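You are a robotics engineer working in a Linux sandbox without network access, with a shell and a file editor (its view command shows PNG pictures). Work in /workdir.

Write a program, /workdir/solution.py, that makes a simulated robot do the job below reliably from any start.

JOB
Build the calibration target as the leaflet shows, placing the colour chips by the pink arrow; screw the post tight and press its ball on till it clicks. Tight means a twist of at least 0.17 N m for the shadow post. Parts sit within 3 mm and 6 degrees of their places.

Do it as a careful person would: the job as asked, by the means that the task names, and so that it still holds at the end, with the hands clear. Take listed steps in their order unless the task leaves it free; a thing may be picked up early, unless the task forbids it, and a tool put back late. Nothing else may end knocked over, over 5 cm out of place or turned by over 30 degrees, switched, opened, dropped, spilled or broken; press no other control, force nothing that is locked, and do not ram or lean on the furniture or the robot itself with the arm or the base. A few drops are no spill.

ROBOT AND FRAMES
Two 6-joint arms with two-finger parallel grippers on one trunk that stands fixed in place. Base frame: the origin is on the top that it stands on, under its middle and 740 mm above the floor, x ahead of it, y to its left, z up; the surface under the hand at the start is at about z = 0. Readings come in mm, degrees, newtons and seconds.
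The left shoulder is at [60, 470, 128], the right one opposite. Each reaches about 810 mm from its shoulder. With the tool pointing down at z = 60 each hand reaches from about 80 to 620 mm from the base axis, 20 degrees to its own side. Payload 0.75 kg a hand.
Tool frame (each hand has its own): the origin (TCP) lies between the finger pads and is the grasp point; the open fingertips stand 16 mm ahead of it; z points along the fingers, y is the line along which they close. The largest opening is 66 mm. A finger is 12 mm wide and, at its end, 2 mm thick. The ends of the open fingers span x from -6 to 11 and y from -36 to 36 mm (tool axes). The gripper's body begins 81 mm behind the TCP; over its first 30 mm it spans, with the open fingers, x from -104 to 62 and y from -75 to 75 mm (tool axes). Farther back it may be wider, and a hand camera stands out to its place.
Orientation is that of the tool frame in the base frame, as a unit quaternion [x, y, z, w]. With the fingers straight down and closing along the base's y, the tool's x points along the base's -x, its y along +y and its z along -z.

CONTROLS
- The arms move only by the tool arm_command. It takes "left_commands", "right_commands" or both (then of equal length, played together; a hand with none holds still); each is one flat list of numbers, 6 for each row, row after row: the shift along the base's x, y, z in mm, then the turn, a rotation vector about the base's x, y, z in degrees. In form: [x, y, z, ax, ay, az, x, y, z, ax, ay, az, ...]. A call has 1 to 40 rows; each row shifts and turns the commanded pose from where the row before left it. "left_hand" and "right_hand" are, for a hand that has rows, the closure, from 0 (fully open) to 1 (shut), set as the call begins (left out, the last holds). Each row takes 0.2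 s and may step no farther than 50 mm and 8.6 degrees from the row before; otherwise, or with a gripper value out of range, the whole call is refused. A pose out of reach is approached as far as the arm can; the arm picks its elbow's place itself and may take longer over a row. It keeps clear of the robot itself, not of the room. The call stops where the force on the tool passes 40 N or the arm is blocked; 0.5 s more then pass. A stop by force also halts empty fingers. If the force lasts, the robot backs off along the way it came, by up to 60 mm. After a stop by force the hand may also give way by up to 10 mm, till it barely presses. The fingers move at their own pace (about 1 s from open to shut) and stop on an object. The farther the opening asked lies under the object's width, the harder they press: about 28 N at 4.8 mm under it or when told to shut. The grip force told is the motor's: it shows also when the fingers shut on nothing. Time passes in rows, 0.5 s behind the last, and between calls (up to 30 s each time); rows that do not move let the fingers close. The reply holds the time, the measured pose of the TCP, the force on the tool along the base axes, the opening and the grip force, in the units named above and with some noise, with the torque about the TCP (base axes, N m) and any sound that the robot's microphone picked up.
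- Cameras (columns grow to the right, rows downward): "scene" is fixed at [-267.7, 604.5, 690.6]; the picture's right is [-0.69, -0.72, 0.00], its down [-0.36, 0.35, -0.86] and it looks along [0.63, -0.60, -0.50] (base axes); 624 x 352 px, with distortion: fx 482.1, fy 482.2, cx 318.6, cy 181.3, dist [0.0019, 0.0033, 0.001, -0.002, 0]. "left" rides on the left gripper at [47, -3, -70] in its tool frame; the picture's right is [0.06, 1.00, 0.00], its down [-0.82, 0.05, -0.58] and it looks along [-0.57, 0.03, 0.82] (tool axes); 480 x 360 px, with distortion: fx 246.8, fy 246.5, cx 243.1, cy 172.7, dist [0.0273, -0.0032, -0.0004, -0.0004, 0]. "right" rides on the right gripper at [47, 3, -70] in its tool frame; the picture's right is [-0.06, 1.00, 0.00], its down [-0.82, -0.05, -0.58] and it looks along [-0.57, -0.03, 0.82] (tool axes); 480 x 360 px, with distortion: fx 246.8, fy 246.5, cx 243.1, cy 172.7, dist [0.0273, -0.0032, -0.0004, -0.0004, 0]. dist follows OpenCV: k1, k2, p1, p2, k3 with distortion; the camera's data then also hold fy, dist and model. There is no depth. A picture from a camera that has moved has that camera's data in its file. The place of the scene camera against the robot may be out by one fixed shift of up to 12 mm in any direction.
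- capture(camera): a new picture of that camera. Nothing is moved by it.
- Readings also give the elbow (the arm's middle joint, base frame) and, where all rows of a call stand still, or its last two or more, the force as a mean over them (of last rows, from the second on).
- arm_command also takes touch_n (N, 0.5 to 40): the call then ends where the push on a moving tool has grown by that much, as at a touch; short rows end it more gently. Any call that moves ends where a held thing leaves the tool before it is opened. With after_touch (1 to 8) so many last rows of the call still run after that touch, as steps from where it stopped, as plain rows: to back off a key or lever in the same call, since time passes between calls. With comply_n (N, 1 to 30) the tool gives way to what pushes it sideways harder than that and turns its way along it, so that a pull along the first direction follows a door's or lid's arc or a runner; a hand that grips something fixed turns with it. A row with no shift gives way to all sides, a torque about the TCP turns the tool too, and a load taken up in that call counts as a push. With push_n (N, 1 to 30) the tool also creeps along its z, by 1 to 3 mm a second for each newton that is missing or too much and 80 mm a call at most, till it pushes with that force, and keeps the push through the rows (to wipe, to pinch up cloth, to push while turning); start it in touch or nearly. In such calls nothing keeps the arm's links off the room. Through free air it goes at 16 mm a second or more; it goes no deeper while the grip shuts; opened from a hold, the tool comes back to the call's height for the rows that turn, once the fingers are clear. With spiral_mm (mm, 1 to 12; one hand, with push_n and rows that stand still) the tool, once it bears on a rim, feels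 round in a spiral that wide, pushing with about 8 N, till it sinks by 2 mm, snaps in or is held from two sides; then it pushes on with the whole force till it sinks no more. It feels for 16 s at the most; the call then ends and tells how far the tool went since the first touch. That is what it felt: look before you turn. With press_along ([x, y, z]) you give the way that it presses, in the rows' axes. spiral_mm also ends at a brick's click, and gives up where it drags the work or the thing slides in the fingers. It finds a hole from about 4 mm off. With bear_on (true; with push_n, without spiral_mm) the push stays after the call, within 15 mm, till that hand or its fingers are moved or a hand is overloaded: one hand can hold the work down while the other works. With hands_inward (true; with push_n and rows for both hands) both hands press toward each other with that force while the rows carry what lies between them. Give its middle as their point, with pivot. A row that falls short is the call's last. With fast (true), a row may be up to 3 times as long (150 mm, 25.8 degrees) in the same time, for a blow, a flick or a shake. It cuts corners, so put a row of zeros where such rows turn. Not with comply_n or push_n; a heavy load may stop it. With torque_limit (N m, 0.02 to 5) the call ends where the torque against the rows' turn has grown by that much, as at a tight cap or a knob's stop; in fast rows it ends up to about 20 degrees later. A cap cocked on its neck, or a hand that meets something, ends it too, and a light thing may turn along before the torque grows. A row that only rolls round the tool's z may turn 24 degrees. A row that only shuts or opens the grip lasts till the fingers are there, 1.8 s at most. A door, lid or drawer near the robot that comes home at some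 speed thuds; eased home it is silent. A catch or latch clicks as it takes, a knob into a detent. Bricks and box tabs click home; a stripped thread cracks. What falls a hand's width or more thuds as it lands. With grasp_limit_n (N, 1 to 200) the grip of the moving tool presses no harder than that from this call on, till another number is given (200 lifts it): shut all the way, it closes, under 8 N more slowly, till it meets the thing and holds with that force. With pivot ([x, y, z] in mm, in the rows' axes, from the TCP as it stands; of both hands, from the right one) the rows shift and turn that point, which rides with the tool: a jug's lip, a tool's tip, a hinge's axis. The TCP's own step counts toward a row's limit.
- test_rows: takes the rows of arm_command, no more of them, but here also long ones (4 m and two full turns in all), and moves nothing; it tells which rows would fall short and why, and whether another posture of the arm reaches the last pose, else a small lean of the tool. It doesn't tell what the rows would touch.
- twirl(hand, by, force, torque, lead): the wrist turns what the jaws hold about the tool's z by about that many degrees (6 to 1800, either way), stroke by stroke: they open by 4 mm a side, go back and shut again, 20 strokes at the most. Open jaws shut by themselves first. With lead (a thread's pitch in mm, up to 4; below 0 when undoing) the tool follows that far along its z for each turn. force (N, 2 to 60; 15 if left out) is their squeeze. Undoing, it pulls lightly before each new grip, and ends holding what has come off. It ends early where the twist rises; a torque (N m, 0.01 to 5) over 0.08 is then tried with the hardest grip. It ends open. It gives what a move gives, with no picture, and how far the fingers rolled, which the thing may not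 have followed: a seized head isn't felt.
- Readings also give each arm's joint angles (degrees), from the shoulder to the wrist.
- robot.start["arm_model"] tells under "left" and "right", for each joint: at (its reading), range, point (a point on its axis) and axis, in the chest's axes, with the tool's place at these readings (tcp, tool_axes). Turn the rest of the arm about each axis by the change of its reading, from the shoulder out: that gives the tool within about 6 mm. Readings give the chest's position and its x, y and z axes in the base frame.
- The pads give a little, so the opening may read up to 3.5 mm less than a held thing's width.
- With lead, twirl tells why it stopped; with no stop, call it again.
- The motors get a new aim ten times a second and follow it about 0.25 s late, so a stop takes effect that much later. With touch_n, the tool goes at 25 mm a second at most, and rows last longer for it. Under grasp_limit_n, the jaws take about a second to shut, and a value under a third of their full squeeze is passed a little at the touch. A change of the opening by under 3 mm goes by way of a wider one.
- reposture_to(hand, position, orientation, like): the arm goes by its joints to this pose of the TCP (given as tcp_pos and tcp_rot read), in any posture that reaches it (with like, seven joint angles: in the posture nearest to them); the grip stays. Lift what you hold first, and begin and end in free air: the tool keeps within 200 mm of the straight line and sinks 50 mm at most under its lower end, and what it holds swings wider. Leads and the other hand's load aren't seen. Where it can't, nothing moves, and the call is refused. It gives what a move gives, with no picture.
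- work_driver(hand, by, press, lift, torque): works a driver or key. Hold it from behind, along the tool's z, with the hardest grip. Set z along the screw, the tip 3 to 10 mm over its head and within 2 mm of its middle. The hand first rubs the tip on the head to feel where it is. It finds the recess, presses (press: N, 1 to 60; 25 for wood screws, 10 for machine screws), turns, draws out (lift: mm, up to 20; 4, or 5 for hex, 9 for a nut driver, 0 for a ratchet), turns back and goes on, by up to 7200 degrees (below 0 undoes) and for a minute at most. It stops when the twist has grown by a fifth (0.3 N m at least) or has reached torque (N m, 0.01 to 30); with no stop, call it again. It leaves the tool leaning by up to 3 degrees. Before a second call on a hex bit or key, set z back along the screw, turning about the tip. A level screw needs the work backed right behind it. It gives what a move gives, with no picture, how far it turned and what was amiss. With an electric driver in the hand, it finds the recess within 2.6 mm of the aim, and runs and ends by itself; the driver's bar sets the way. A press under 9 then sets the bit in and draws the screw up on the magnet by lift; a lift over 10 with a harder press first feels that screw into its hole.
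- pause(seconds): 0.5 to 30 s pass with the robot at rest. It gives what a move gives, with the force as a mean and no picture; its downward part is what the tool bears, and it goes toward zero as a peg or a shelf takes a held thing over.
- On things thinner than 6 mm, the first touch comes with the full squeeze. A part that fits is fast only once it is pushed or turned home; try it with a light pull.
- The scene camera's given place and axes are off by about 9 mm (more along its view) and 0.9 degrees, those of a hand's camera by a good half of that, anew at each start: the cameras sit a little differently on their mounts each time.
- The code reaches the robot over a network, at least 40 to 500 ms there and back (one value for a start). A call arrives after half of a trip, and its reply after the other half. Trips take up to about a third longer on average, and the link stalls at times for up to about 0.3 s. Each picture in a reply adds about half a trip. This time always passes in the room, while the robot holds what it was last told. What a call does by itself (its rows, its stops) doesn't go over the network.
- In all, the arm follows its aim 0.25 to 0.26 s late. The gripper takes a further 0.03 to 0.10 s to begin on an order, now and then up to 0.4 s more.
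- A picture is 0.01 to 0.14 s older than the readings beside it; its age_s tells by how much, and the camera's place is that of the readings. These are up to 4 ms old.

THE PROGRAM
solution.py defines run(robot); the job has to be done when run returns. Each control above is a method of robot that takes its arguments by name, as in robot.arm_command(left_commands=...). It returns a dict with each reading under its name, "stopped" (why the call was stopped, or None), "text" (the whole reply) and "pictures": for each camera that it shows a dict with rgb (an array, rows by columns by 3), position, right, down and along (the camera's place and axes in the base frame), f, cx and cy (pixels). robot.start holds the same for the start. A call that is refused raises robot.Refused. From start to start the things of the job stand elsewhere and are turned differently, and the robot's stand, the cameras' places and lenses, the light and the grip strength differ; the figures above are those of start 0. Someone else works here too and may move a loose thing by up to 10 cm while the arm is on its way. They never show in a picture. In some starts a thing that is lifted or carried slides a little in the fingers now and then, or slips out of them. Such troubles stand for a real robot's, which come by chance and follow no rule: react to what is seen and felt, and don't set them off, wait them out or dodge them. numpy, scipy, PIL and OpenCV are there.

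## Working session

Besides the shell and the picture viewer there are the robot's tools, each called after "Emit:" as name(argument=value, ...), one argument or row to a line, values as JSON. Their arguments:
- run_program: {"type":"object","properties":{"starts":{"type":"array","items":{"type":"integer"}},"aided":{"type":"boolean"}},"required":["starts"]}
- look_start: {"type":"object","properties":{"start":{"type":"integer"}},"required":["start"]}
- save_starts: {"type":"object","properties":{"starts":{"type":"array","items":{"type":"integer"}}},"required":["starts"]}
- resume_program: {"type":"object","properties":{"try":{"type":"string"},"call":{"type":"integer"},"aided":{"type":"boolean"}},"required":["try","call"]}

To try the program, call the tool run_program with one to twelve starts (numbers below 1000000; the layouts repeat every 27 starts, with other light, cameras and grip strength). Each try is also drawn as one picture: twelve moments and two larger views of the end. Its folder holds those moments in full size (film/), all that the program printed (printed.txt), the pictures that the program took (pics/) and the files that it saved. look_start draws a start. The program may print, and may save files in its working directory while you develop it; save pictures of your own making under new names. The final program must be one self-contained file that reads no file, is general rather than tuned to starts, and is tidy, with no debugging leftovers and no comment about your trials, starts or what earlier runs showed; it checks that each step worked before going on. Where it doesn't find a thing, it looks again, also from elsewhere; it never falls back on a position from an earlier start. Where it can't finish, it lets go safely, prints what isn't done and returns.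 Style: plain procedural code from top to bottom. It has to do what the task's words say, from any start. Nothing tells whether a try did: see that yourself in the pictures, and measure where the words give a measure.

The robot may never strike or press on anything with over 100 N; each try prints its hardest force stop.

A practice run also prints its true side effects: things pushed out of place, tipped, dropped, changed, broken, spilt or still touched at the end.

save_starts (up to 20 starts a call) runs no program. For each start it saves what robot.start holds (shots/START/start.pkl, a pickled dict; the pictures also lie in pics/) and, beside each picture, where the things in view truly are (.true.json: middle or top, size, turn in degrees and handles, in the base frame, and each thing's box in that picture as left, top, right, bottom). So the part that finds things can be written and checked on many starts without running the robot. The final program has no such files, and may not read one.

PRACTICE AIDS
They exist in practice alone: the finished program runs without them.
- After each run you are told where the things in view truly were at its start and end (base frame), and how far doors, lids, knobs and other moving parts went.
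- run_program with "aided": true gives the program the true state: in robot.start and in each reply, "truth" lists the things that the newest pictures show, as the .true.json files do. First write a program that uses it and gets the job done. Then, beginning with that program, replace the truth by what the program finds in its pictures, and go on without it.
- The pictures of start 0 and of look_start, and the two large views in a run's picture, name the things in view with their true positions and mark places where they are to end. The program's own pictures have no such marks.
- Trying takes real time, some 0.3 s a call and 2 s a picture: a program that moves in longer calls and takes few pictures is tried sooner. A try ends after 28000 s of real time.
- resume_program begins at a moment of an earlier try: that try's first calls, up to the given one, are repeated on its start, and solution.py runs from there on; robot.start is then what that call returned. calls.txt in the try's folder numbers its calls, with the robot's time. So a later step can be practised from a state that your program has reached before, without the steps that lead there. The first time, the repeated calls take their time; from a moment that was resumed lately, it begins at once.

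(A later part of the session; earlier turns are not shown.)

Emit:
run_program(
  starts=[217,218,222,224,225,227,230,231,235,237,238,239],
)

```text
start 217: the program ran to its end; ended at 784 s after 432 calls; force stops 0; side effects: none; picture: runs/051_start217/film.png
truly, at the start (base frame, mm): target plate middle [371.0, -252.0, 30.0], turned 164.0 degrees; black target ring middle [235.0, -533.0, 7.0], turned -4.0 degrees; grey target ring middle [152.0, -186.0, 7.0], turned -169.0 degrees; white target ring middle [456.0, -446.0, 17.0], turned 150.0 degrees; red colour chip middle [382.0, -3.0, 19.0], turned 162.0 degrees; orange colour chip middle [296.0, 76.0, 9.0], turned 69.0 degrees; yellow colour chip middle [254.0, 88.0, 9.0], turned -179.0 degrees; green colour chip middle [443.0, -40.0, 19.0], turned -43.0 degrees; blue colour chip middle [330.0, -31.0, 19.0], turned -4.0 degrees; purple colour chip middle [193.0, -17.0, 11.0], turned 80.0 degrees; shadow post middle [211.0, -353.0, 42.0], turned 154.0 degrees; post ball middle [196.0, -451.0, 10.0], turned 99.0 degrees; blue t-shirt middle [508.0, 408.0, 39.0], its own corners (two of the hem, then the upper outer ends) [[569.0, 434.0, 5.0], [518.0, 386.0, 5.0], [401.0, 419.0, 5.0], [484.0, 448.0, 5.0]], the middle of its top edge [492.0, 429.0, 82.0], 17% lying open; target kit board middle [360.0, -232.0, 8.0], turned -90.0 degrees; laundry basket middle [490.0, 288.0, 38.0], turned -180.0 degrees; orange t-shirt middle [480.0, 189.0, 39.0], its own corners (two of the hem, then the upper outer ends) [[475.0, 108.0, 6.0], [457.0, 184.0, 5.0], [578.0, 206.0, 5.0], [407.0, 128.0, 7.0]], the middle of its top edge [533.0, 281.0, 6.0], 17% lying open
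truly, at the end (base frame, mm): target plate middle [371.0, -252.0, 30.0], turned 164.0 degrees; black target ring middle [371.0, -252.0, 32.0], turned 101.0 degrees; grey target ring middle [371.0, -252.0, 33.0], turned 151.0 degrees; white target ring middle [370.0, -252.0, 33.0], turned 178.0 degrees; red colour chip middle [355.0, -309.0, 35.0], turned 165.0 degrees; orange colour chip middle [329.0, -208.0, 35.0], turned 44.0 degrees; yellow colour chip middle [429.0, -237.0, 35.0], turned 104.0 degrees; green colour chip middle [313.0, -266.0, 35.0], turned -76.0 degrees; blue colour chip middle [414.0, -294.0, 35.0], turned -46.0 degrees; purple colour chip middle [388.0, -194.0, 35.0], turned 164.0 degrees; shadow post middle [371.0, -252.0, 70.0], turned -67.0 degrees; post ball middle [371.0, -252.0, 105.0], turned 133.0 degrees; target kit board middle [360.0, -232.0, 8.0], turned -90.0 degrees; leaflet middle [630.0, -188.0, 133.0], turned -90.0 degrees; blue t-shirt middle [508.0, 408.0, 39.0], its own corners (two of the hem, then the upper outer ends) [[569.0, 434.0, 5.0], [518.0, 386.0, 5.0], [401.0, 419.0, 5.0], [484.0, 448.0, 5.0]], the middle of its top edge [492.0, 429.0, 82.0], 17% lying open; laundry basket middle [490.0, 288.0, 38.0], turned -180.0 degrees
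The calibration target is built; the post was tightened with 0.27 N m.

start 218: the program ran to its end; ended at 843 s after 422 calls; force stops 0; side effects: none; picture: runs/051_start218/film.png
truly, at the start (base frame, mm): target plate middle [272.0, -187.0, 30.0], turned 68.0 degrees; black target ring middle [478.0, -358.0, 17.0], turned 151.0 degrees; grey target ring middle [338.0, -524.0, 13.0], turned -31.0 degrees; white target ring middle [254.0, -490.0, 17.0], turned -104.0 degrees; red colour chip middle [339.0, 37.0, 19.0], turned -51.0 degrees; orange colour chip middle [311.0, 83.0, 9.0], turned -12.0 degrees; yellow colour chip middle [191.0, 44.0, 9.0], turned 158.0 degrees; green colour chip middle [428.0, -100.0, 19.0], turned 17.0 degrees; blue colour chip middle [247.0, -28.0, 19.0], turned 94.0 degrees; purple colour chip middle [166.0, -28.0, 9.0], turned -80.0 degrees; shadow post middle [340.0, -385.0, 42.0], turned -154.0 degrees; post ball middle [318.0, -341.0, 20.0], turned 144.0 degrees; blue t-shirt middle [508.0, 408.0, 39.0], its own corners (two of the hem, then the upper outer ends) [[569.0, 434.0, 5.0], [518.0, 386.0, 5.0], [401.0, 419.0, 5.0], [484.0, 448.0, 5.0]], the middle of its top edge [492.0, 429.0, 82.0], 17% lying open; laundry basket middle [490.0, 288.0, 38.0], turned -180.0 degrees; target kit board middle [360.0, -232.0, 8.0], turned -90.0 degrees; orange t-shirt middle [480.0, 189.0, 39.0], its own corners (two of the hem, then the upper outer ends) [[475.0, 108.0, 6.0], [457.0, 184.0, 5.0], [578.0, 206.0, 5.0], [407.0, 128.0, 7.0]], the middle of its top edge [533.0, 281.0, 6.0], 17% lying open
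truly, at the end (base frame, mm): target plate middle [272.0, -187.0, 30.0], turned 68.0 degrees; black target ring middle [272.0, -187.0, 32.0], turned 153.0 degrees; grey target ring middle [272.0, -187.0, 33.0], turned 111.0 degrees; white target ring middle [272.0, -187.0, 33.0], turned -35.0 degrees; red colour chip middle [217.0, -164.0, 35.0], turned -22.0 degrees; orange colour chip middle [319.0, -150.0, 35.0], turned 128.0 degrees; yellow colour chip middle [280.0, -247.0, 35.0], turned 98.0 degrees; green colour chip middle [264.0, -127.0, 35.0], turned 8.0 degrees; blue colour chip middle [225.0, -224.0, 35.0], turned 39.0 degrees; purple colour chip middle [328.0, -210.0, 35.0], turned -112.0 degrees; shadow post middle [272.0, -187.0, 70.0], turned 24.0 degrees; post ball middle [272.0, -187.0, 105.0], turned 168.0 degrees; target kit board middle [360.0, -232.0, 8.0], turned -90.0 degrees; blue t-shirt middle [508.0, 408.0, 39.0], its own corners (two of the hem, then the upper outer ends) [[569.0, 434.0, 5.0], [518.0, 386.0, 5.0], [401.0, 419.0, 5.0], [484.0, 448.0, 5.0]], the middle of its top edge [492.0, 429.0, 82.0], 17% lying open; leaflet middle [630.0, -188.0, 133.0], turned -90.0 degrees; laundry basket middle [490.0, 288.0, 38.0], turned -180.0 degrees
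Mishap: the green chip has been moved
The calibration target is built; the post was tightened with 0.29 N m.

start 222: the program ran to its end; ended at 835 s after 403 calls; force stops 0; side effects: none; picture: runs/051_start222/film.png
truly, at the start (base frame, mm): target plate middle [360.0, -187.0, 30.0], turned -90.0 degrees; black target ring middle [341.0, -404.0, 17.0], turned 20.0 degrees; grey target ring middle [483.0, -353.0, 17.0], turned -100.0 degrees; white target ring middle [395.0, -497.0, 17.0], turned -180.0 degrees; red colour chip middle [366.0, 1.0, 19.0], turned -27.0 degrees; orange colour chip middle [322.0, 18.0, 19.0], turned 96.0 degrees; yellow colour chip middle [229.0, 69.0, 9.0], turned 172.0 degrees; green colour chip middle [413.0, -39.0, 19.0], turned 135.0 degrees; blue colour chip middle [280.0, -33.0, 19.0], turned 108.0 degrees; purple colour chip middle [190.0, -88.0, 11.0], turned -106.0 degrees; shadow post middle [406.0, -331.0, 42.0], turned -2.0 degrees; post ball middle [178.0, -136.0, 10.0], turned -68.0 degrees; blue t-shirt middle [508.0, 408.0, 39.0], its own corners (two of the hem, then the upper outer ends) [[569.0, 433.0, 5.0], [518.0, 386.0, 5.0], [401.0, 419.0, 5.0], [484.0, 448.0, 5.0]], the middle of its top edge [492.0, 428.0, 82.0], 17% lying open; target kit board middle [360.0, -232.0, 8.0], turned -90.0 degrees; laundry basket middle [490.0, 287.0, 38.0], turned -180.0 degrees; orange t-shirt middle [480.0, 189.0, 39.0], its own corners (two of the hem, then the upper outer ends) [[475.0, 108.0, 6.0], [457.0, 184.0, 5.0], [578.0, 205.0, 5.0], [407.0, 128.0, 7.0]], the middle of its top edge [533.0, 281.0, 6.0], 17% lying open
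truly, at the end (base frame, mm): target plate middle [360.0, -187.0, 30.0], turned -90.0 degrees; black target ring middle [361.0, -187.0, 32.0], turned 50.0 degrees; grey target ring middle [361.0, -187.0, 33.0], turned -116.0 degrees; white target ring middle [361.0, -187.0, 33.0], turned -135.0 degrees; red colour chip middle [420.0, -187.0, 35.0], turned -90.0 degrees; orange colour chip middle [330.0, -240.0, 35.0], turned 60.0 degrees; yellow colour chip middle [331.0, -135.0, 35.0], turned 120.0 degrees; green colour chip middle [390.0, -239.0, 35.0], turned 120.0 degrees; blue colour chip middle [390.0, -136.0, 35.0], turned 60.0 degrees; purple colour chip middle [300.0, -187.0, 35.0], turned 0.0 degrees; shadow post middle [360.0, -187.0, 70.0], turned 153.0 degrees; post ball middle [360.0, -187.0, 105.0], turned -98.0 degrees; target kit board middle [360.0, -232.0, 8.0], turned -90.0 degrees; blue t-shirt middle [508.0, 408.0, 39.0], its own corners (two of the hem, then the upper outer ends) [[569.0, 433.0, 5.0], [518.0, 386.0, 5.0], [401.0, 419.0, 5.0], [484.0, 448.0, 5.0]], the middle of its top edge [492.0, 428.0, 82.0], 17% lying open; laundry basket middle [490.0, 287.0, 38.0], turned -180.0 degrees; leaflet middle [630.0, -188.0, 133.0], turned -90.0 degrees
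The calibration target is built; the post was tightened with 0.23 N m.

start 224: the program ran to its end; ended at 806 s after 437 calls; force stops 0; side effects: none; picture: runs/051_start224/film.png
truly, at the start (base frame, mm): target plate middle [384.0, -262.0, 30.0], turned 157.0 degrees; black target ring middle [204.0, -200.0, 14.0], turned 139.0 degrees; grey target ring middle [142.0, -298.0, 7.0], turned 7.0 degrees; white target ring middle [497.0, -443.0, 17.0], turned -174.0 degrees; red colour chip middle [430.0, 13.0, 19.0], turned -82.0 degrees; orange colour chip middle [336.0, 35.0, 19.0], turned 131.0 degrees; yellow colour chip middle [299.0, 106.0, 9.0], turned -38.0 degrees; green colour chip middle [471.0, -21.0, 19.0], turned -145.0 degrees; blue colour chip middle [337.0, -77.0, 19.0], turned 73.0 degrees; purple colour chip middle [242.0, -41.0, 19.0], turned -146.0 degrees; shadow post middle [304.0, -511.0, 42.0], turned 74.0 degrees; post ball middle [240.0, -486.0, 20.0], turned -166.0 degrees; blue t-shirt middle [508.0, 408.0, 39.0], its own corners (two of the hem, then the upper outer ends) [[569.0, 433.0, 5.0], [518.0, 386.0, 5.0], [401.0, 419.0, 5.0], [484.0, 448.0, 5.0]], the middle of its top edge [492.0, 428.0, 82.0], 17% lying open; laundry basket middle [490.0, 287.0, 38.0], turned -180.0 degrees; target kit board middle [360.0, -232.0, 8.0], turned -90.0 degrees; orange t-shirt middle [480.0, 189.0, 39.0], its own corners (two of the hem, then the upper outer ends) [[475.0, 108.0, 6.0], [457.0, 184.0, 5.0], [578.0, 205.0, 5.0], [407.0, 128.0, 7.0]], the middle of its top edge [533.0, 281.0, 6.0], 17% lying open
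truly, at the end (base frame, mm): target plate middle [383.0, -263.0, 30.0], turned 156.0 degrees; black target ring middle [383.0, -263.0, 32.0], turned 4.0 degrees; grey target ring middle [384.0, -262.0, 33.0], turned -18.0 degrees; white target ring middle [384.0, -262.0, 33.0], turned 71.0 degrees; red colour chip middle [359.0, -318.0, 35.0], turned -114.0 degrees; orange colour chip middle [347.0, -215.0, 35.0], turned 126.0 degrees; yellow colour chip middle [443.0, -257.0, 35.0], turned -84.0 degrees; green colour chip middle [324.0, -269.0, 35.0], turned -174.0 degrees; blue colour chip middle [418.0, -312.0, 35.0], turned 36.0 degrees; purple colour chip middle [408.0, -208.0, 35.0], turned -114.0 degrees; shadow post middle [383.0, -263.0, 70.0], turned -101.0 degrees; post ball middle [383.0, -263.0, 105.0], turned -130.0 degrees; target kit board middle [360.0, -232.0, 8.0], turned -90.0 degrees; leaflet middle [630.0, -188.0, 133.0], turned -90.0 degrees; blue t-shirt middle [508.0, 408.0, 39.0], its own corners (two of the hem, then the upper outer ends) [[569.0, 433.0, 5.0], [518.0, 386.0, 5.0], [401.0, 419.0, 5.0], [484.0, 448.0, 5.0]], the middle of its top edge [492.0, 428.0, 82.0], 17% lying open; laundry basket middle [490.0, 287.0, 38.0], turned -180.0 degrees
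The calibration target is built; the post was tightened with 0.31 N m.

start 225: the program ran to its end; ended at 809 s after 454 calls; force stops 0; side effects: none; picture: runs/051_start225/film.png
truly, at the start (base frame, mm): target plate middle [357.0, -202.0, 30.0], turned -90.0 degrees; black target ring middle [248.0, -472.0, 17.0], turned -97.0 degrees; grey target ring middle [298.0, -381.0, 17.0], turned 21.0 degrees; white target ring middle [468.0, -420.0, 17.0], turned -22.0 degrees; red colour chip middle [482.0, 28.0, 19.0], turned -96.0 degrees; orange colour chip middle [305.0, 112.0, 9.0], turned -168.0 degrees; yellow colour chip middle [241.0, 73.0, 9.0], turned 50.0 degrees; green colour chip middle [460.0, -48.0, 19.0], turned -12.0 degrees; blue colour chip middle [374.0, 5.0, 19.0], turned 126.0 degrees; purple colour chip middle [199.0, -42.0, 15.0], turned 136.0 degrees; shadow post middle [211.0, -390.0, 42.0], turned 73.0 degrees; post ball middle [173.0, -145.0, 10.0], turned 92.0 degrees; blue t-shirt middle [508.0, 408.0, 39.0], its own corners (two of the hem, then the upper outer ends) [[569.0, 433.0, 5.0], [518.0, 386.0, 5.0], [401.0, 419.0, 5.0], [484.0, 448.0, 5.0]], the middle of its top edge [492.0, 428.0, 82.0], 17% lying open; target kit board middle [357.0, -247.0, 8.0], turned -90.0 degrees; laundry basket middle [490.0, 287.0, 38.0], turned -180.0 degrees; orange t-shirt middle [480.0, 189.0, 39.0], its own corners (two of the hem, then the upper outer ends) [[475.0, 108.0, 6.0], [457.0, 184.0, 5.0], [578.0, 205.0, 5.0], [407.0, 128.0, 7.0]], the middle of its top edge [533.0, 281.0, 6.0], 17% lying open
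truly, at the end (base frame, mm): target plate middle [357.0, -202.0, 30.0], turned -90.0 degrees; black target ring middle [357.0, -202.0, 32.0], turned -53.0 degrees; grey target ring middle [356.0, -203.0, 33.0], turned 51.0 degrees; white target ring middle [357.0, -203.0, 33.0], turned -23.0 degrees; red colour chip middle [417.0, -202.0, 35.0], turned 90.0 degrees; orange colour chip middle [327.0, -254.0, 35.0], turned -31.0 degrees; yellow colour chip middle [327.0, -150.0, 35.0], turned 29.0 degrees; green colour chip middle [387.0, -254.0, 35.0], turned -60.0 degrees; blue colour chip middle [387.0, -151.0, 35.0], turned 60.0 degrees; purple colour chip middle [297.0, -202.0, 35.0], turned 180.0 degrees; shadow post middle [357.0, -202.0, 70.0], turned -167.0 degrees; post ball middle [357.0, -202.0, 105.0], turned 61.0 degrees; target kit board middle [357.0, -247.0, 8.0], turned -90.0 degrees; leaflet middle [628.0, -228.0, 133.0], turned -91.0 degrees; blue t-shirt middle [508.0, 408.0, 39.0], its own corners (two of the hem, then the upper outer ends) [[569.0, 433.0, 5.0], [518.0, 386.0, 5.0], [401.0, 419.0, 5.0], [484.0, 448.0, 5.0]], the middle of its top edge [492.0, 428.0, 82.0], 17% lying open; laundry basket middle [490.0, 287.0, 38.0], turned -180.0 degrees
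The calibration target is built; the post was tightened with 0.28 N m.

start 227: the program ran to its end; ended at 748 s after 383 calls; force stops 0; side effects: none; picture: runs/051_start227/film.png
truly, at the start (base frame, mm): target plate middle [355.0, -190.0, 30.0], turned -92.0 degrees; black target ring middle [486.0, -411.0, 17.0], turned -162.0 degrees; grey target ring middle [188.0, -186.0, 12.0], turned -41.0 degrees; white target ring middle [368.0, -500.0, 17.0], turned 176.0 degrees; red colour chip middle [492.0, 10.0, 19.0], turned -148.0 degrees; orange colour chip middle [310.0, 23.0, 19.0], turned 180.0 degrees; yellow colour chip middle [247.0, 66.0, 9.0], turned 51.0 degrees; green colour chip middle [395.0, -36.0, 19.0], turned 70.0 degrees; blue colour chip middle [350.0, -49.0, 19.0], turned -98.0 degrees; purple colour chip middle [222.0, -13.0, 19.0], turned 144.0 degrees; shadow post middle [373.0, -380.0, 42.0], turned -48.0 degrees; post ball middle [226.0, -392.0, 20.0], turned -6.0 degrees; orange t-shirt middle [480.0, 189.0, 39.0], its own corners (two of the hem, then the upper outer ends) [[475.0, 108.0, 6.0], [457.0, 184.0, 5.0], [578.0, 206.0, 5.0], [407.0, 128.0, 7.0]], the middle of its top edge [533.0, 281.0, 6.0], 17% lying open; target kit board middle [354.0, -235.0, 8.0], turned -92.0 degrees; laundry basket middle [490.0, 288.0, 38.0], turned -180.0 degrees; leaflet middle [630.0, -188.0, 133.0], turned -90.0 degrees
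truly, at the end (base frame, mm): target plate middle [355.0, -190.0, 30.0], turned -92.0 degrees; black target ring middle [355.0, -189.0, 32.0], turned 104.0 degrees; grey target ring middle [355.0, -189.0, 33.0], turned 3.0 degrees; white target ring middle [355.0, -189.0, 33.0], turned -142.0 degrees; red colour chip middle [415.0, -192.0, 35.0], turned 178.0 degrees; orange colour chip middle [323.0, -240.0, 35.0], turned 148.0 degrees; yellow colour chip middle [327.0, -136.0, 35.0], turned -152.0 degrees; green colour chip middle [383.0, -243.0, 35.0], turned 28.0 degrees; blue colour chip middle [387.0, -138.0, 35.0], turned -121.0 degrees; purple colour chip middle [295.0, -187.0, 35.0], turned 178.0 degrees; shadow post middle [355.0, -190.0, 70.0], turned 120.0 degrees; post ball middle [355.0, -190.0, 105.0], turned 7.0 degrees; target kit board middle [353.0, -235.0, 8.0], turned -92.0 degrees; blue t-shirt middle [508.0, 408.0, 39.0], its own corners (two of the hem, then the upper outer ends) [[569.0, 434.0, 5.0], [518.0, 386.0, 5.0], [401.0, 419.0, 5.0], [484.0, 448.0, 5.0]], the middle of its top edge [492.0, 429.0, 82.0], 17% lying open; leaflet middle [630.0, -188.0, 133.0], turned -90.0 degrees; laundry basket middle [490.0, 288.0, 38.0], turned -180.0 degrees
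The calibration target is built; the post was tightened with 0.27 N m.

start 230: the program ran to its end; ended at 817 s after 465 calls; force stops 0; side effects: none; picture: runs/051_start230/film.png
truly, at the start (base frame, mm): target plate middle [180.0, -245.0, 26.0], turned 24.0 degrees; black target ring middle [460.0, -144.0, 17.0], turned -7.0 degrees; grey target ring middle [486.0, -299.0, 17.0], turned -32.0 degrees; white target ring middle [399.0, -413.0, 17.0], turned 159.0 degrees; red colour chip middle [397.0, -27.0, 19.0], turned 82.0 degrees; orange colour chip middle [350.0, 13.0, 19.0], turned -105.0 degrees; yellow colour chip middle [308.0, 1.0, 19.0], turned -169.0 degrees; green colour chip middle [500.0, -104.0, 19.0], turned 78.0 degrees; blue colour chip middle [349.0, -47.0, 19.0], turned -97.0 degrees; purple colour chip middle [279.0, -83.0, 19.0], turned -166.0 degrees; shadow post middle [372.0, -178.0, 42.0], turned 142.0 degrees; post ball middle [412.0, -314.0, 20.0], turned -158.0 degrees; blue t-shirt middle [508.0, 408.0, 39.0], its own corners (two of the hem, then the upper outer ends) [[569.0, 434.0, 5.0], [518.0, 386.0, 5.0], [401.0, 419.0, 5.0], [484.0, 448.0, 5.0]], the middle of its top edge [492.0, 429.0, 82.0], 17% lying open; laundry basket middle [490.0, 288.0, 38.0], turned -180.0 degrees; target kit board middle [356.0, -232.0, 8.0], turned -91.0 degrees; orange t-shirt middle [480.0, 189.0, 39.0], its own corners (two of the hem, then the upper outer ends) [[475.0, 108.0, 6.0], [457.0, 184.0, 5.0], [578.0, 206.0, 5.0], [407.0, 128.0, 7.0]], the middle of its top edge [533.0, 281.0, 6.0], 17% lying open
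truly, at the end (base frame, mm): target plate middle [179.0, -245.0, 26.0], turned 24.0 degrees; black target ring middle [180.0, -245.0, 28.0], turned 32.0 degrees; grey target ring middle [180.0, -244.0, 28.0], turned -9.0 degrees; white target ring middle [180.0, -244.0, 28.0], turned -133.0 degrees; red colour chip middle [155.0, -190.0, 28.0], turned 114.0 degrees; orange colour chip middle [239.0, -251.0, 35.0], turned -96.0 degrees; yellow colour chip middle [144.0, -294.0, 27.0], turned -126.0 degrees; green colour chip middle [214.0, -197.0, 33.0], turned 144.0 degrees; blue colour chip middle [119.0, -238.0, 25.0], turned -96.0 degrees; purple colour chip middle [203.0, -300.0, 32.0], turned -155.0 degrees; shadow post middle [176.0, -245.0, 66.0], turned -56.0 degrees; post ball middle [173.0, -245.0, 101.0], turned -105.0 degrees; target kit board middle [356.0, -232.0, 8.0], turned -91.0 degrees; blue t-shirt middle [508.0, 408.0, 39.0], its own corners (two of the hem, then the upper outer ends) [[569.0, 434.0, 5.0], [518.0, 386.0, 5.0], [401.0, 419.0, 5.0], [484.0, 448.0, 5.0]], the middle of its top edge [492.0, 429.0, 82.0], 17% lying open; laundry basket middle [490.0, 288.0, 38.0], turned -180.0 degrees; orange t-shirt middle [480.0, 189.0, 39.0], its own corners (two of the hem, then the upper outer ends) [[475.0, 108.0, 6.0], [457.0, 184.0, 5.0], [578.0, 206.0, 5.0], [407.0, 128.0, 7.0]], the middle of its top edge [533.0, 281.0, 6.0], 17% lying open
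Mishap: the fingers did not close on the orange chip
The calibration target is built; the post was tightened with 0.30 N m.

start 231: the program ran to its end; ended at 816 s after 430 calls; force stops 0; side effects: none; picture: runs/051_start231/film.png
truly, at the start (base frame, mm): target plate middle [360.0, -187.0, 30.0], turned -90.0 degrees; black target ring middle [498.0, -453.0, 17.0], turned -86.0 degrees; grey target ring middle [205.0, -162.0, 15.0], turned -47.0 degrees; white target ring middle [322.0, -401.0, 17.0], turned -20.0 degrees; red colour chip middle [505.0, 15.0, 19.0], turned 5.0 degrees; orange colour chip middle [389.0, -29.0, 19.0], turned 101.0 degrees; yellow colour chip middle [309.0, 4.0, 19.0], turned -69.0 degrees; green colour chip middle [430.0, -47.0, 19.0], turned -70.0 degrees; blue colour chip middle [350.0, -47.0, 19.0], turned -96.0 degrees; purple colour chip middle [270.0, -47.0, 19.0], turned -79.0 degrees; shadow post middle [245.0, -448.0, 42.0], turned 126.0 degrees; post ball middle [392.0, -499.0, 20.0], turned 14.0 degrees; blue t-shirt middle [508.0, 408.0, 39.0], its own corners (two of the hem, then the upper outer ends) [[569.0, 434.0, 5.0], [518.0, 386.0, 5.0], [401.0, 419.0, 5.0], [484.0, 448.0, 5.0]], the middle of its top edge [492.0, 429.0, 82.0], 17% lying open; laundry basket middle [490.0, 288.0, 38.0], turned -180.0 degrees; orange t-shirt middle [480.0, 189.0, 39.0], its own corners (two of the hem, then the upper outer ends) [[475.0, 108.0, 6.0], [457.0, 184.0, 5.0], [578.0, 206.0, 5.0], [407.0, 128.0, 7.0]], the middle of its top edge [533.0, 281.0, 6.0], 17% lying open; target kit board middle [360.0, -232.0, 8.0], turned -90.0 degrees
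truly, at the end (base frame, mm): target plate middle [360.0, -187.0, 30.0], turned -90.0 degrees; black target ring middle [359.0, -187.0, 32.0], turned -178.0 degrees; grey target ring middle [359.0, -188.0, 33.0], turned -178.0 degrees; white target ring middle [359.0, -188.0, 33.0], turned 9.0 degrees; red colour chip middle [420.0, -188.0, 35.0], turned -180.0 degrees; orange colour chip middle [330.0, -240.0, 35.0], turned 150.0 degrees; yellow colour chip middle [330.0, -135.0, 35.0], turned -60.0 degrees; green colour chip middle [390.0, -239.0, 35.0], turned -61.0 degrees; blue colour chip middle [390.0, -135.0, 35.0], turned -120.0 degrees; purple colour chip middle [300.0, -187.0, 35.0], turned -91.0 degrees; shadow post middle [360.0, -187.0, 70.0], turned -49.0 degrees; post ball middle [360.0, -187.0, 105.0], turned 58.0 degrees; target kit board middle [360.0, -232.0, 8.0], turned -90.0 degrees; blue t-shirt middle [508.0, 408.0, 39.0], its own corners (two of the hem, then the upper outer ends) [[569.0, 434.0, 5.0], [518.0, 386.0, 5.0], [401.0, 419.0, 5.0], [484.0, 448.0, 5.0]], the middle of its top edge [492.0, 429.0, 82.0], 17% lying open; leaflet middle [630.0, -188.0, 133.0], turned -90.0 degrees; laundry basket middle [490.0, 288.0, 38.0], turned -180.0 degrees
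The calibration target is built; the post was tightened with 0.27 N m.

start 235: the program ran to its end; ended at 794 s after 430 calls; force stops 0; side effects: none; picture: runs/051_start235/film.png
truly, at the start (base frame, mm): target plate middle [360.0, -187.0, 30.0], turned -90.0 degrees; black target ring middle [303.0, -536.0, 7.0], turned 16.0 degrees; grey target ring middle [356.0, -464.0, 17.0], turned 143.0 degrees; white target ring middle [480.0, -447.0, 17.0], turned -126.0 degrees; red colour chip middle [410.0, 32.0, 19.0], turned -130.0 degrees; orange colour chip middle [350.0, 13.0, 19.0], turned -104.0 degrees; yellow colour chip middle [231.0, 83.0, 9.0], turned -8.0 degrees; green colour chip middle [490.0, -7.0, 19.0], turned -119.0 degrees; blue colour chip middle [377.0, -32.0, 19.0], turned -180.0 degrees; purple colour chip middle [307.0, -40.0, 19.0], turned -75.0 degrees; shadow post middle [194.0, -236.0, 32.0], turned 74.0 degrees; post ball middle [179.0, -394.0, 10.0], turned 137.0 degrees; orange t-shirt middle [480.0, 189.0, 39.0], its own corners (two of the hem, then the upper outer ends) [[475.0, 108.0, 6.0], [457.0, 184.0, 5.0], [578.0, 206.0, 5.0], [407.0, 128.0, 7.0]], the middle of its top edge [533.0, 281.0, 6.0], 17% lying open; target kit board middle [360.0, -232.0, 8.0], turned -90.0 degrees; laundry basket middle [490.0, 288.0, 38.0], turned -180.0 degrees; leaflet middle [630.0, -177.0, 133.0], turned -89.0 degrees
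truly, at the end (base frame, mm): target plate middle [360.0, -187.0, 30.0], turned -90.0 degrees; black target ring middle [360.0, -187.0, 32.0], turned 121.0 degrees; grey target ring middle [361.0, -188.0, 33.0], turned -172.0 degrees; white target ring middle [361.0, -188.0, 33.0], turned -36.0 degrees; red colour chip middle [420.0, -187.0, 35.0], turned 179.0 degrees; orange colour chip middle [331.0, -239.0, 35.0], turned -120.0 degrees; yellow colour chip middle [331.0, -135.0, 35.0], turned -60.0 degrees; green colour chip middle [390.0, -238.0, 35.0], turned -150.0 degrees; blue colour chip middle [390.0, -135.0, 35.0], turned 150.0 degrees; purple colour chip middle [300.0, -187.0, 35.0], turned -90.0 degrees; shadow post middle [360.0, -187.0, 70.0], turned -130.0 degrees; post ball middle [360.0, -187.0, 105.0], turned 137.0 degrees; target kit board middle [360.0, -232.0, 8.0], turned -90.0 degrees; leaflet middle [630.0, -177.0, 133.0], turned -89.0 degrees; blue t-shirt middle [508.0, 408.0, 39.0], its own corners (two of the hem, then the upper outer ends) [[569.0, 434.0, 5.0], [518.0, 386.0, 5.0], [401.0, 419.0, 5.0], [484.0, 448.0, 5.0]], the middle of its top edge [492.0, 429.0, 82.0], 17% lying open; laundry basket middle [490.0, 288.0, 38.0], turned -180.0 degrees
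The calibration target is built; the post was tightened with 0.27 N m.

start 237: the program ran to its end; ended at 807 s after 438 calls; force stops 0; side effects: none; picture: runs/051_start237/film.png
truly, at the start (base frame, mm): target plate middle [214.0, -204.0, 30.0], turned 24.0 degrees; black target ring middle [474.0, -490.0, 17.0], turned -123.0 degrees; grey target ring middle [439.0, -174.0, 17.0], turned -72.0 degrees; white target ring middle [211.0, -375.0, 17.0], turned 25.0 degrees; red colour chip middle [421.0, 2.0, 19.0], turned -82.0 degrees; orange colour chip middle [314.0, 84.0, 9.0], turned 130.0 degrees; yellow colour chip middle [242.0, 100.0, 9.0], turned 138.0 degrees; green colour chip middle [398.0, -53.0, 19.0], turned -61.0 degrees; blue colour chip middle [302.0, -63.0, 19.0], turned 46.0 degrees; purple colour chip middle [184.0, -35.0, 11.0], turned 112.0 degrees; shadow post middle [232.0, -464.0, 42.0], turned 17.0 degrees; post ball middle [363.0, -540.0, 10.0], turned -63.0 degrees; blue t-shirt middle [508.0, 408.0, 39.0], its own corners (two of the hem, then the upper outer ends) [[569.0, 433.0, 5.0], [518.0, 386.0, 5.0], [401.0, 419.0, 5.0], [484.0, 448.0, 5.0]], the middle of its top edge [492.0, 428.0, 82.0], 17% lying open; target kit board middle [350.0, -243.0, 8.0], turned -90.0 degrees; laundry basket middle [490.0, 287.0, 38.0], turned -180.0 degrees; leaflet middle [623.0, -252.0, 133.0], turned -88.0 degrees
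truly, at the end (base frame, mm): target plate middle [214.0, -204.0, 30.0], turned 24.0 degrees; black target ring middle [214.0, -204.0, 32.0], turned -10.0 degrees; grey target ring middle [214.0, -204.0, 33.0], turned -49.0 degrees; white target ring middle [214.0, -204.0, 33.0], turned 48.0 degrees; red colour chip middle [189.0, -150.0, 35.0], turned -66.0 degrees; orange colour chip middle [274.0, -210.0, 35.0], turned 174.0 degrees; yellow colour chip middle [179.0, -253.0, 35.0], turned 145.0 degrees; green colour chip middle [249.0, -156.0, 35.0], turned -36.0 degrees; blue colour chip middle [154.0, -198.0, 35.0], turned 84.0 degrees; purple colour chip middle [238.0, -259.0, 35.0], turned -156.0 degrees; shadow post middle [214.0, -204.0, 70.0], turned -173.0 degrees; post ball middle [214.0, -204.0, 105.0], turned 79.0 degrees; blue t-shirt middle [508.0, 408.0, 39.0], its own corners (two of the hem, then the upper outer ends) [[569.0, 433.0, 5.0], [518.0, 386.0, 5.0], [401.0, 419.0, 5.0], [484.0, 448.0, 5.0]], the middle of its top edge [492.0, 428.0, 82.0], 17% lying open; target kit board middle [350.0, -243.0, 8.0], turned -90.0 degrees; laundry basket middle [490.0, 287.0, 38.0], turned -180.0 degrees; orange t-shirt middle [480.0, 189.0, 39.0], its own corners (two of the hem, then the upper outer ends) [[475.0, 108.0, 6.0], [457.0, 184.0, 5.0], [578.0, 205.0, 5.0], [407.0, 128.0, 7.0]], the middle of its top edge [533.0, 281.0, 6.0], 17% lying open
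The calibration target is built; the post was tightened with 0.27 N m.

start 238: the program ran to its end; ended at 1040 s after 489 calls; force stops 0; side effects: none; picture: runs/051_start238/film.png
truly, at the start (base frame, mm): target plate middle [209.0, -203.0, 28.0], turned -132.0 degrees; black target ring middle [202.0, -447.0, 13.0], turned 129.0 degrees; grey target ring middle [369.0, -393.0, 17.0], turned 61.0 degrees; white target ring middle [475.0, -434.0, 17.0], turned 69.0 degrees; red colour chip middle [447.0, 18.0, 19.0], turned -160.0 degrees; orange colour chip middle [385.0, 39.0, 19.0], turned 133.0 degrees; yellow colour chip middle [265.0, 85.0, 9.0], turned 99.0 degrees; green colour chip middle [438.0, -99.0, 19.0], turned -85.0 degrees; blue colour chip middle [358.0, -24.0, 19.0], turned 0.0 degrees; purple colour chip middle [187.0, -36.0, 11.0], turned -39.0 degrees; shadow post middle [416.0, -532.0, 32.0], turned 19.0 degrees; post ball middle [213.0, -352.0, 20.0], turned -70.0 degrees; blue t-shirt middle [508.0, 408.0, 39.0], its own corners (two of the hem, then the upper outer ends) [[569.0, 433.0, 5.0], [518.0, 386.0, 5.0], [401.0, 419.0, 5.0], [484.0, 448.0, 5.0]], the middle of its top edge [492.0, 428.0, 82.0], 17% lying open; laundry basket middle [490.0, 287.0, 38.0], turned -180.0 degrees; target kit board middle [360.0, -232.0, 8.0], turned -90.0 degrees; orange t-shirt middle [480.0, 189.0, 39.0], its own corners (two of the hem, then the upper outer ends) [[475.0, 108.0, 6.0], [457.0, 184.0, 5.0], [578.0, 205.0, 5.0], [407.0, 128.0, 7.0]], the middle of its top edge [533.0, 281.0, 6.0], 17% lying open
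truly, at the end (base frame, mm): target plate middle [208.0, -204.0, 28.0], turned -131.0 degrees; black target ring middle [208.0, -203.0, 31.0], turned -132.0 degrees; grey target ring middle [208.0, -203.0, 31.0], turned 110.0 degrees; white target ring middle [208.0, -202.0, 31.0], turned 88.0 degrees; red colour chip middle [252.0, -243.0, 38.0], turned -131.0 degrees; orange colour chip middle [151.0, -223.0, 27.0], turned -71.0 degrees; yellow colour chip middle [219.0, -145.0, 34.0], turned 79.0 degrees; green colour chip middle [196.0, -262.0, 31.0], turned -12.0 degrees; blue colour chip middle [264.0, -184.0, 39.0], turned 19.0 degrees; purple colour chip middle [163.0, -164.0, 28.0], turned -42.0 degrees; shadow post middle [204.0, -203.0, 68.0], turned -48.0 degrees; post ball middle [200.0, -203.0, 103.0], turned -40.0 degrees; target kit board middle [360.0, -232.0, 8.0], turned -90.0 degrees; blue t-shirt middle [508.0, 408.0, 39.0], its own corners (two of the hem, then the upper outer ends) [[569.0, 433.0, 5.0], [518.0, 386.0, 5.0], [401.0, 419.0, 5.0], [484.0, 448.0, 5.0]], the middle of its top edge [492.0, 428.0, 82.0], 17% lying open; laundry basket middle [490.0, 287.0, 38.0], turned -180.0 degrees; leaflet middle [630.0, -188.0, 133.0], turned -90.0 degrees
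The calibration target is built; the post was tightened with 0.28 N m.

start 239: the program ran to its end; ended at 771 s after 407 calls; force stops 0; side effects: none; picture: runs/051_start239/film.png
truly, at the start (base frame, mm): target plate middle [360.0, -187.0, 30.0], turned -90.0 degrees; black target ring middle [503.0, -124.0, 17.0], turned -172.0 degrees; grey target ring middle [207.0, -351.0, 16.0], turned 151.0 degrees; white target ring middle [379.0, -466.0, 17.0], turned -179.0 degrees; red colour chip middle [356.0, 33.0, 19.0], turned -10.0 degrees; orange colour chip middle [307.0, 12.0, 19.0], turned 140.0 degrees; yellow colour chip middle [190.0, 50.0, 9.0], turned -152.0 degrees; green colour chip middle [411.0, -31.0, 19.0], turned 158.0 degrees; blue colour chip middle [334.0, -37.0, 19.0], turned 14.0 degrees; purple colour chip middle [216.0, -75.0, 19.0], turned 122.0 degrees; shadow post middle [271.0, -342.0, 42.0], turned -76.0 degrees; post ball middle [323.0, -405.0, 20.0], turned 24.0 degrees; orange t-shirt middle [480.0, 189.0, 39.0], its own corners (two of the hem, then the upper outer ends) [[475.0, 108.0, 6.0], [457.0, 184.0, 5.0], [578.0, 206.0, 5.0], [407.0, 128.0, 7.0]], the middle of its top edge [533.0, 281.0, 6.0], 17% lying open; target kit board middle [360.0, -232.0, 8.0], turned -90.0 degrees; laundry basket middle [490.0, 288.0, 38.0], turned -180.0 degrees; leaflet middle [631.0, -177.0, 133.0], turned -90.0 degrees
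truly, at the end (base frame, mm): target plate middle [360.0, -187.0, 30.0], turned -90.0 degrees; black target ring middle [360.0, -187.0, 32.0], turned 52.0 degrees; grey target ring middle [359.0, -187.0, 33.0], turned -177.0 degrees; white target ring middle [359.0, -186.0, 33.0], turned -134.0 degrees; red colour chip middle [420.0, -186.0, 35.0], turned -90.0 degrees; orange colour chip middle [330.0, -239.0, 35.0], turned 150.0 degrees; yellow colour chip middle [330.0, -135.0, 35.0], turned 120.0 degrees; green colour chip middle [390.0, -238.0, 35.0], turned 120.0 degrees; blue colour chip middle [390.0, -135.0, 35.0], turned 61.0 degrees; purple colour chip middle [300.0, -187.0, 35.0], turned 90.0 degrees; shadow post middle [360.0, -187.0, 70.0], turned 70.0 degrees; post ball middle [360.0, -187.0, 105.0], turned 55.0 degrees; target kit board middle [360.0, -232.0, 8.0], turned -90.0 degrees; leaflet middle [631.0, -177.0, 133.0], turned -90.0 degrees; blue t-shirt middle [508.0, 408.0, 39.0], its own corners (two of the hem, then the upper outer ends) [[569.0, 434.0, 5.0], [518.0, 386.0, 5.0], [401.0, 419.0, 5.0], [484.0, 448.0, 5.0]], the middle of its top edge [492.0, 429.0, 82.0], 17% lying open; laundry basket middle [490.0, 288.0, 38.0], turned -180.0 degrees
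The calibration target is built; the post was tightened with 0.28 N m.
```

```bash
cd /workdir && ls runs/051_start222 && cat runs/051_start222/printed.txt && grep -n "twirl\|torque_limit" runs/051_start222/calls.txt | cut -c1-260 | tail -40; ls src; grep -n "^def " src/7*.py src/8*.py
```

```text
calls.txt
film
film.png
pics
printed.txt
solution.py
The calibration target is built; the post was tightened with 0.23 N m.
10_core.py
20_vision.py
30_plate.py
40_parts.py
50_search.py
60_grasp.py
70_handle.py
80_fit.py
85_run.py
src/70_handle.py:5:def look_at(w, point, distance, earlier=()):
src/70_handle.py:20:def look_around(w, point, distance, count, earlier=()):
src/70_handle.py:28:def locate(w, name):
src/70_handle.py:56:def check_hold(w):
src/70_handle.py:67:def drag_clear(w, name):
src/70_handle.py:88:def is_askew(w, name):
src/70_handle.py:93:def pick_up(w, name, views):
src/70_handle.py:139:def measure_grip(w, view):
src/70_handle.py:159:def let_go(w, gap):
src/70_handle.py:165:def lay_down(w):
src/80_fit.py:14:def target_of(w, name):
src/80_fit.py:20:def set_plate(w, plate):
src/80_fit.py:25:def past_parts(w, view, but=None):
src/80_fit.py:31:def follow_plate(w, view):
src/80_fit.py:50:def seek_plate(w):
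src/80_fit.py:63:def measure_plate(w, view):
src/80_fit.py:70:def choose_spin(w):
src/80_fit.py:81:def tool_over(w, spin, height, aside=(0, 0)):
src/80_fit.py:86:def held_height(w):
src/80_fit.py:90:def sink_to(w, height, step=1.5):
src/80_fit.py:96:def take_aim(w):
src/80_fit.py:106:def line_up(w, spin, height, aside):
src/80_fit.py:120:def slide_home(w):
src/80_fit.py:130:def start_thread(w):
src/80_fit.py:144:def has_clicked(w):
src/80_fit.py:148:def press_on(w):
src/80_fit.py:161:def insert(w, spin):
src/80_fit.py:173:def is_at_place(w, name, place, highest, steepest=5):
src/80_fit.py:180:def chip_top_outline(eye):
src/80_fit.py:185:def lies_in_pocket(w, name, views):
src/80_fit.py:197:def sits_on_middle(w, name, view, highest):
src/80_fit.py:207:def shows_colour(w, name, view):
src/80_fit.py:212:def shows_in_place(w, name, views, highest=2.5):
src/80_fit.py:222:def confirm(w, name, highest=2.5):
src/80_fit.py:234:def bring(w, name):
src/80_fit.py:262:def round_knob(w, wrist, above=0.0):
src/80_fit.py:268:def off_knob(w):
src/80_fit.py:272:def grip_knob(w, wrist):
src/80_fit.py:289:def twist_of(w):
src/80_fit.py:294:def screw_stroke(w):
src/80_fit.py:307:def creep(w):
src/80_fit.py:315:def wring(w):
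src/80_fit.py:330:def tighten_post(w):
src/85_run.py:5:def prepare(w):
src/85_run.py:20:def fit_part(w, name):
src/85_run.py:33:def inspect(w):
src/85_run.py:44:def persist(w, step, *arguments, attempts=12):
src/85_run.py:60:def put_down_anywhere(w):
src/85_run.py:67:def run(robot):
```

View /workdir/runs/051_start222/film.png

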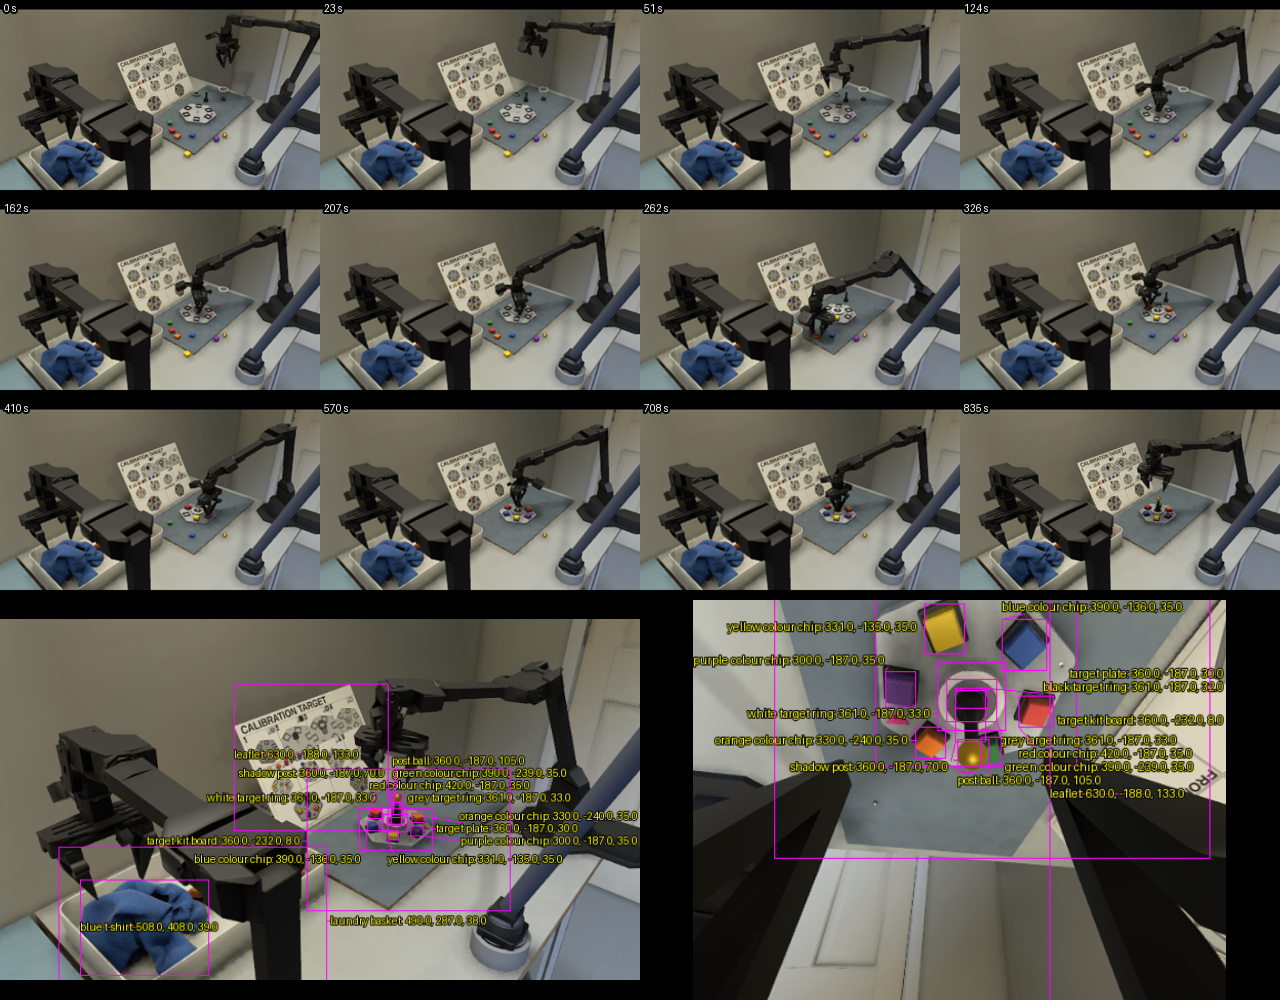

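```bash
cd /workdir && sed -n 1,13p src/80_fit.py; sed -n 255,380p src/80_fit.py; cat src/85_run.py
```

```text
# ---------------------------------------------------------------- fitting the parts
#
# Heights are those of a part above its place.

RIMS = {"black ring": (STUD_HEIGHT, 13.0), "grey ring": (13.0,), "white ring": (13.0,), "post": (11.0,), "ball": (7.0,),
        **{name: (FRAME_HEIGHT,) for name in CHIP_POCKETS}}
ASIDES = np.vstack([np.zeros((2, 2)), 0.8 * circle(5)[[0, 2, 4, 1, 3], :2], 1.5 * circle(5)[[0, 2, 4, 1, 3], 1::-1]])
THREAD_START = 6.0
WRIST_SWING = 150.0



# ---------------------------------------------------------------- screwing the post tight

TIGHT = 0.17
KNOB_GAP = 40.0


def round_knob(w, wrist, above=0.0):
    """Joint angles with the fingers beside the fitted post's knob, just clear of the rings."""
    tool = w["plate"] @ pose(hand_down(0), UP * (2 * HALF_HEIGHT["ring"] + 4.5 + FINGERTIP + above))
    return np.r_[reach(w, tool[None])[0][0, :5], wrist]


def off_knob(w):
    return (inv(true_tool(w, round_knob(w, w["joints"][5]))) @ true_tool(w))[:3, 3]


def grip_knob(w, wrist):
    """Lets go of the knob, turns the wrist to an angle and grips the knob again, well centred."""
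    set_gap(w, KNOB_GAP)
    roll_to(w, wrist)
    measure_plate(w, look(w))
    for _ in range(6):
        if norm(off_knob(w)) < 1.3:
            break
        follow(w, [round_knob(w, wrist)], trust=0.5)
    note("knob", off=off_knob(w))
    if norm(off_knob(w)) > 3:
        raise Mishap("the fingers did not get round the post's knob")
    set_gap(w, 0)
    if abs(w["gap"] - width_of("post")) > 3.5:
        raise Mishap("the fingers did not close on the post's knob")


def twist_of(w):
    """The twist against screwing in, the wrist's own friction included."""
    return -true_tool(w)[:3, 2] @ w["reply"]["right_ft_torque"]


def screw_stroke(w):
    """Turns the post on by a swing of the wrist; says whether it has come to its seat."""
    grip_knob(w, -WRIST_SWING)
    for angle in np.linspace(6 - WRIST_SWING, WRIST_SWING, 7):
        stopped = roll_to(w, angle, torque_limit=0.12)["stopped"]
        note("stroke", angle=angle, twist=twist_of(w), off=off_knob(w), stopped=stopped)
        if w["gap"] < width_of("post") - 4 or norm(off_knob(w)[:2]) > 7:
            raise Mishap("the fingers slipped off the post's knob")
        if stopped or twist_of(w) > 0.2:
            return True
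    return False


def creep(w):
    """Turns the wrist on by one degree and reads the twist."""
    aims = np.array([w["aim"], w["aim"] + np.eye(6)[5]])
    w["aim"] = aims[1]
    send(w, rows_between(forward(w["arm"], aims)))
    return twist_of(w)


def wring(w):
    """Turns the post on slowly until it is well tight or the fingers slip; gives the twist reached."""
    set_gap(w, KNOB_GAP)
    roll_to(w, -30)
    roll_to(w, -20)
    friction = np.mean([creep(w) for _ in range(10)])
    grip_knob(w, 0)
    twists, reached = [], 0.0
    while len(twists) < 45 and reached < 1.55 * TIGHT and norm(off_knob(w)[:2]) < 3:
        twists.append(creep(w) - friction)
        reached = max(reached, sum(twists[-4:]) / 4)
    note("wring", friction=friction, twists=np.array(twists), reached=reached, off=off_knob(w))
    return reached


def tighten_post(w):
    """Screws the post down stroke by stroke, then twists it tight."""
    travel(w, true_tool(w, round_knob(w, np.clip(w["joints"][5], -WRIST_SWING, WRIST_SWING), 60)), KNOB_GAP)
    glide(w, true_tool(w, round_knob(w, w["joints"][5], 8)))
    twists = []
    for _ in range(12):
        if screw_stroke(w):
            twists.append(wring(w))
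            if max(twists) > TIGHT * (1.25 if len(twists) < 3 else 1.05):
                break
    else:
        raise Mishap("the post does not get tight")
    let_go(w, KNOB_GAP)
    w["twist"] = max(twists)


# ---------------------------------------------------------------- the job

def prepare(w):
    """Looks the table over, calibrates the hand's camera and finds the board and the parts."""
    park_left_arm(w)
    set_aim(w)
    views = survey(w)
    w["finger_mount"] = w["mount"] = mount_from_fingers(w, views)
    if not find_plate(w, [locate_view(w, view) for view in views]):
        raise Mishap("the plate was not found")
    views = [locate_view(w, view) for view in views + calibrate(w)]
    find_board(w, views)
    take_stock(w, views)
    note("stock", parts=w["parts"], plate=w["plate"], board=w["board"])
    return True


def fit_part(w, name):
    """One attempt at a step of the leaflet; says whether the step is done."""
    if name not in w["placed"]:
        bring(w, name)
        if name not in w["placed"]:
            return False
    if name == "post" and w["twist"] < TIGHT:
        confirm(w, name, THREAD_START)
        tighten_post(w)
    confirm(w, name)
    return True


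def inspect(w):
    """Looks the finished target over, and takes any part that has left its place off the list."""
    views = look_around(w, target_of(w, "post")[:3, 3], 220, 3)
    for view in views:
        measure_plate(w, view)
    for name in [*CHIP_POCKETS, "ball"]:
        if name in w["placed"] and not shows_in_place(w, name, views):
            confirm(w, name)
    return True


def persist(w, step, *arguments, attempts=12):
    """Tries a step until it is done, backing away after each mishap; says whether it is done."""
    for _ in range(attempts):
        try:
            if w["upset"]:
                w["upset"] = False
                back_away(w)
            if step(w, *arguments):
                return True
        except (Mishap, np.linalg.LinAlgError, w["robot"].Refused) as mishap:
            print(f"Mishap: {mishap}")
            note("mishap", text=str(mishap))
            w["upset"] = True
    return False


def put_down_anywhere(w):
    """Lowers the held part straight onto what is below it and lets go."""
    hull = apply(true_tool(w) @ w["grip"], hull_of(w["held"]))
    glide(w, shift(0, 0, (surface(w, hull) - hull[:, 2]).max()) @ true_tool(w), 5, trust=0, touch_n=15)
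    let_go(w, opening(w["held"], 12))


def run(robot):
    w = new_world(robot)
    done = persist(w, prepare, attempts=3)
    for _ in range(2):
        for name in ORDER:
            if done and name not in w["placed"]:
                done = persist(w, fit_part, name)
                note("checkpoint", name=name, w=w)
        if done:
            persist(w, inspect, attempts=3)
        if len(w["placed"]) == len(ORDER):
            break
    for way in (lay_down, put_down_anywhere):
        if w["held"]:
            persist(w, way, attempts=1)
    persist(w, back_away, 200, attempts=1)
    undone = [f"the {name} is not fitted" for name in ORDER if name not in w["placed"]]
    if w["twist"] < TIGHT:
        undone.append("the post is not tight")
    if undone:
        print("Not done: " + ", ".join(undone))
    else:
        print(f"The calibration target is built; the post was tightened with {w['twist']:.2f} N m.")
```

```bash
cd /workdir && wc -l runs/051_start222/calls.txt && sed -n 300,375p runs/051_start222/calls.txt | cut -c1-240
```

```text
403 runs/051_start222/calls.txt
300 624.5 s arm_command
301 633.2 s arm_command
302 633.5 s capture
303 635.0 s arm_command
304 636.2 s arm_command
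305 637.7 s arm_command
306 639.1 s arm_command
307 641.6 s arm_command
308 644.0 s arm_command
309 646.5 s arm_command
310 649.0 s arm_command
311 652.5 s arm_command
312 654.9 s arm_command
313 656.1 s arm_command
314 664.8 s arm_command
315 665.1 s capture
316 666.5 s arm_command
317 668.1 s arm_command
318 669.4 s arm_command
319 671.9 s arm_command
320 674.3 s arm_command
321 676.7 s arm_command
322 679.2 s arm_command
323 681.7 s arm_command
324 684.1 s arm_command
325 685.4 s arm_command
326 694.0 s arm_command
327 694.5 s capture
328 696.2 s arm_command
329 697.4 s arm_command
330 699.9 s arm_command
331 702.5 s arm_command
332 705.0 s arm_command
333 707.5 s arm_command
334 710.0 s arm_command
335 712.5 s arm_command
336 713.7 s arm_command
337 719.4 s arm_command
338 720.8 s arm_command
339 721.9 s arm_command
340 723.0 s arm_command
341 724.2 s arm_command
342 725.3 s arm_command
343 726.4 s arm_command
344 727.4 s arm_command
345 728.5 s arm_command
346 729.7 s arm_command
347 730.8 s arm_command
348 731.8 s arm_command
349 732.8 s arm_command
350 734.3 s arm_command
351 734.6 s capture
352 736.1 s arm_command
353 737.6 s arm_command
354 738.7 s arm_command
355 739.8 s arm_command
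356 741.0 s arm_command
357 742.1 s arm_command
358 743.2 s arm_command
359 744.5 s arm_command
360 745.5 s arm_command
361 746.7 s arm_command
362 747.7 s arm_command
363 748.8 s arm_command
364 749.9 s arm_command
365 751.0 s arm_command
366 752.0 s arm_command
367 753.3 s arm_command
368 755.5 s arm_command
369 755.8 s capture
370 759.5 s arm_command
371 759.9 s capture
372 765.5 s arm_command
373 765.9 s capture
374 774.5 s arm_command
375 774.9 s capture
```

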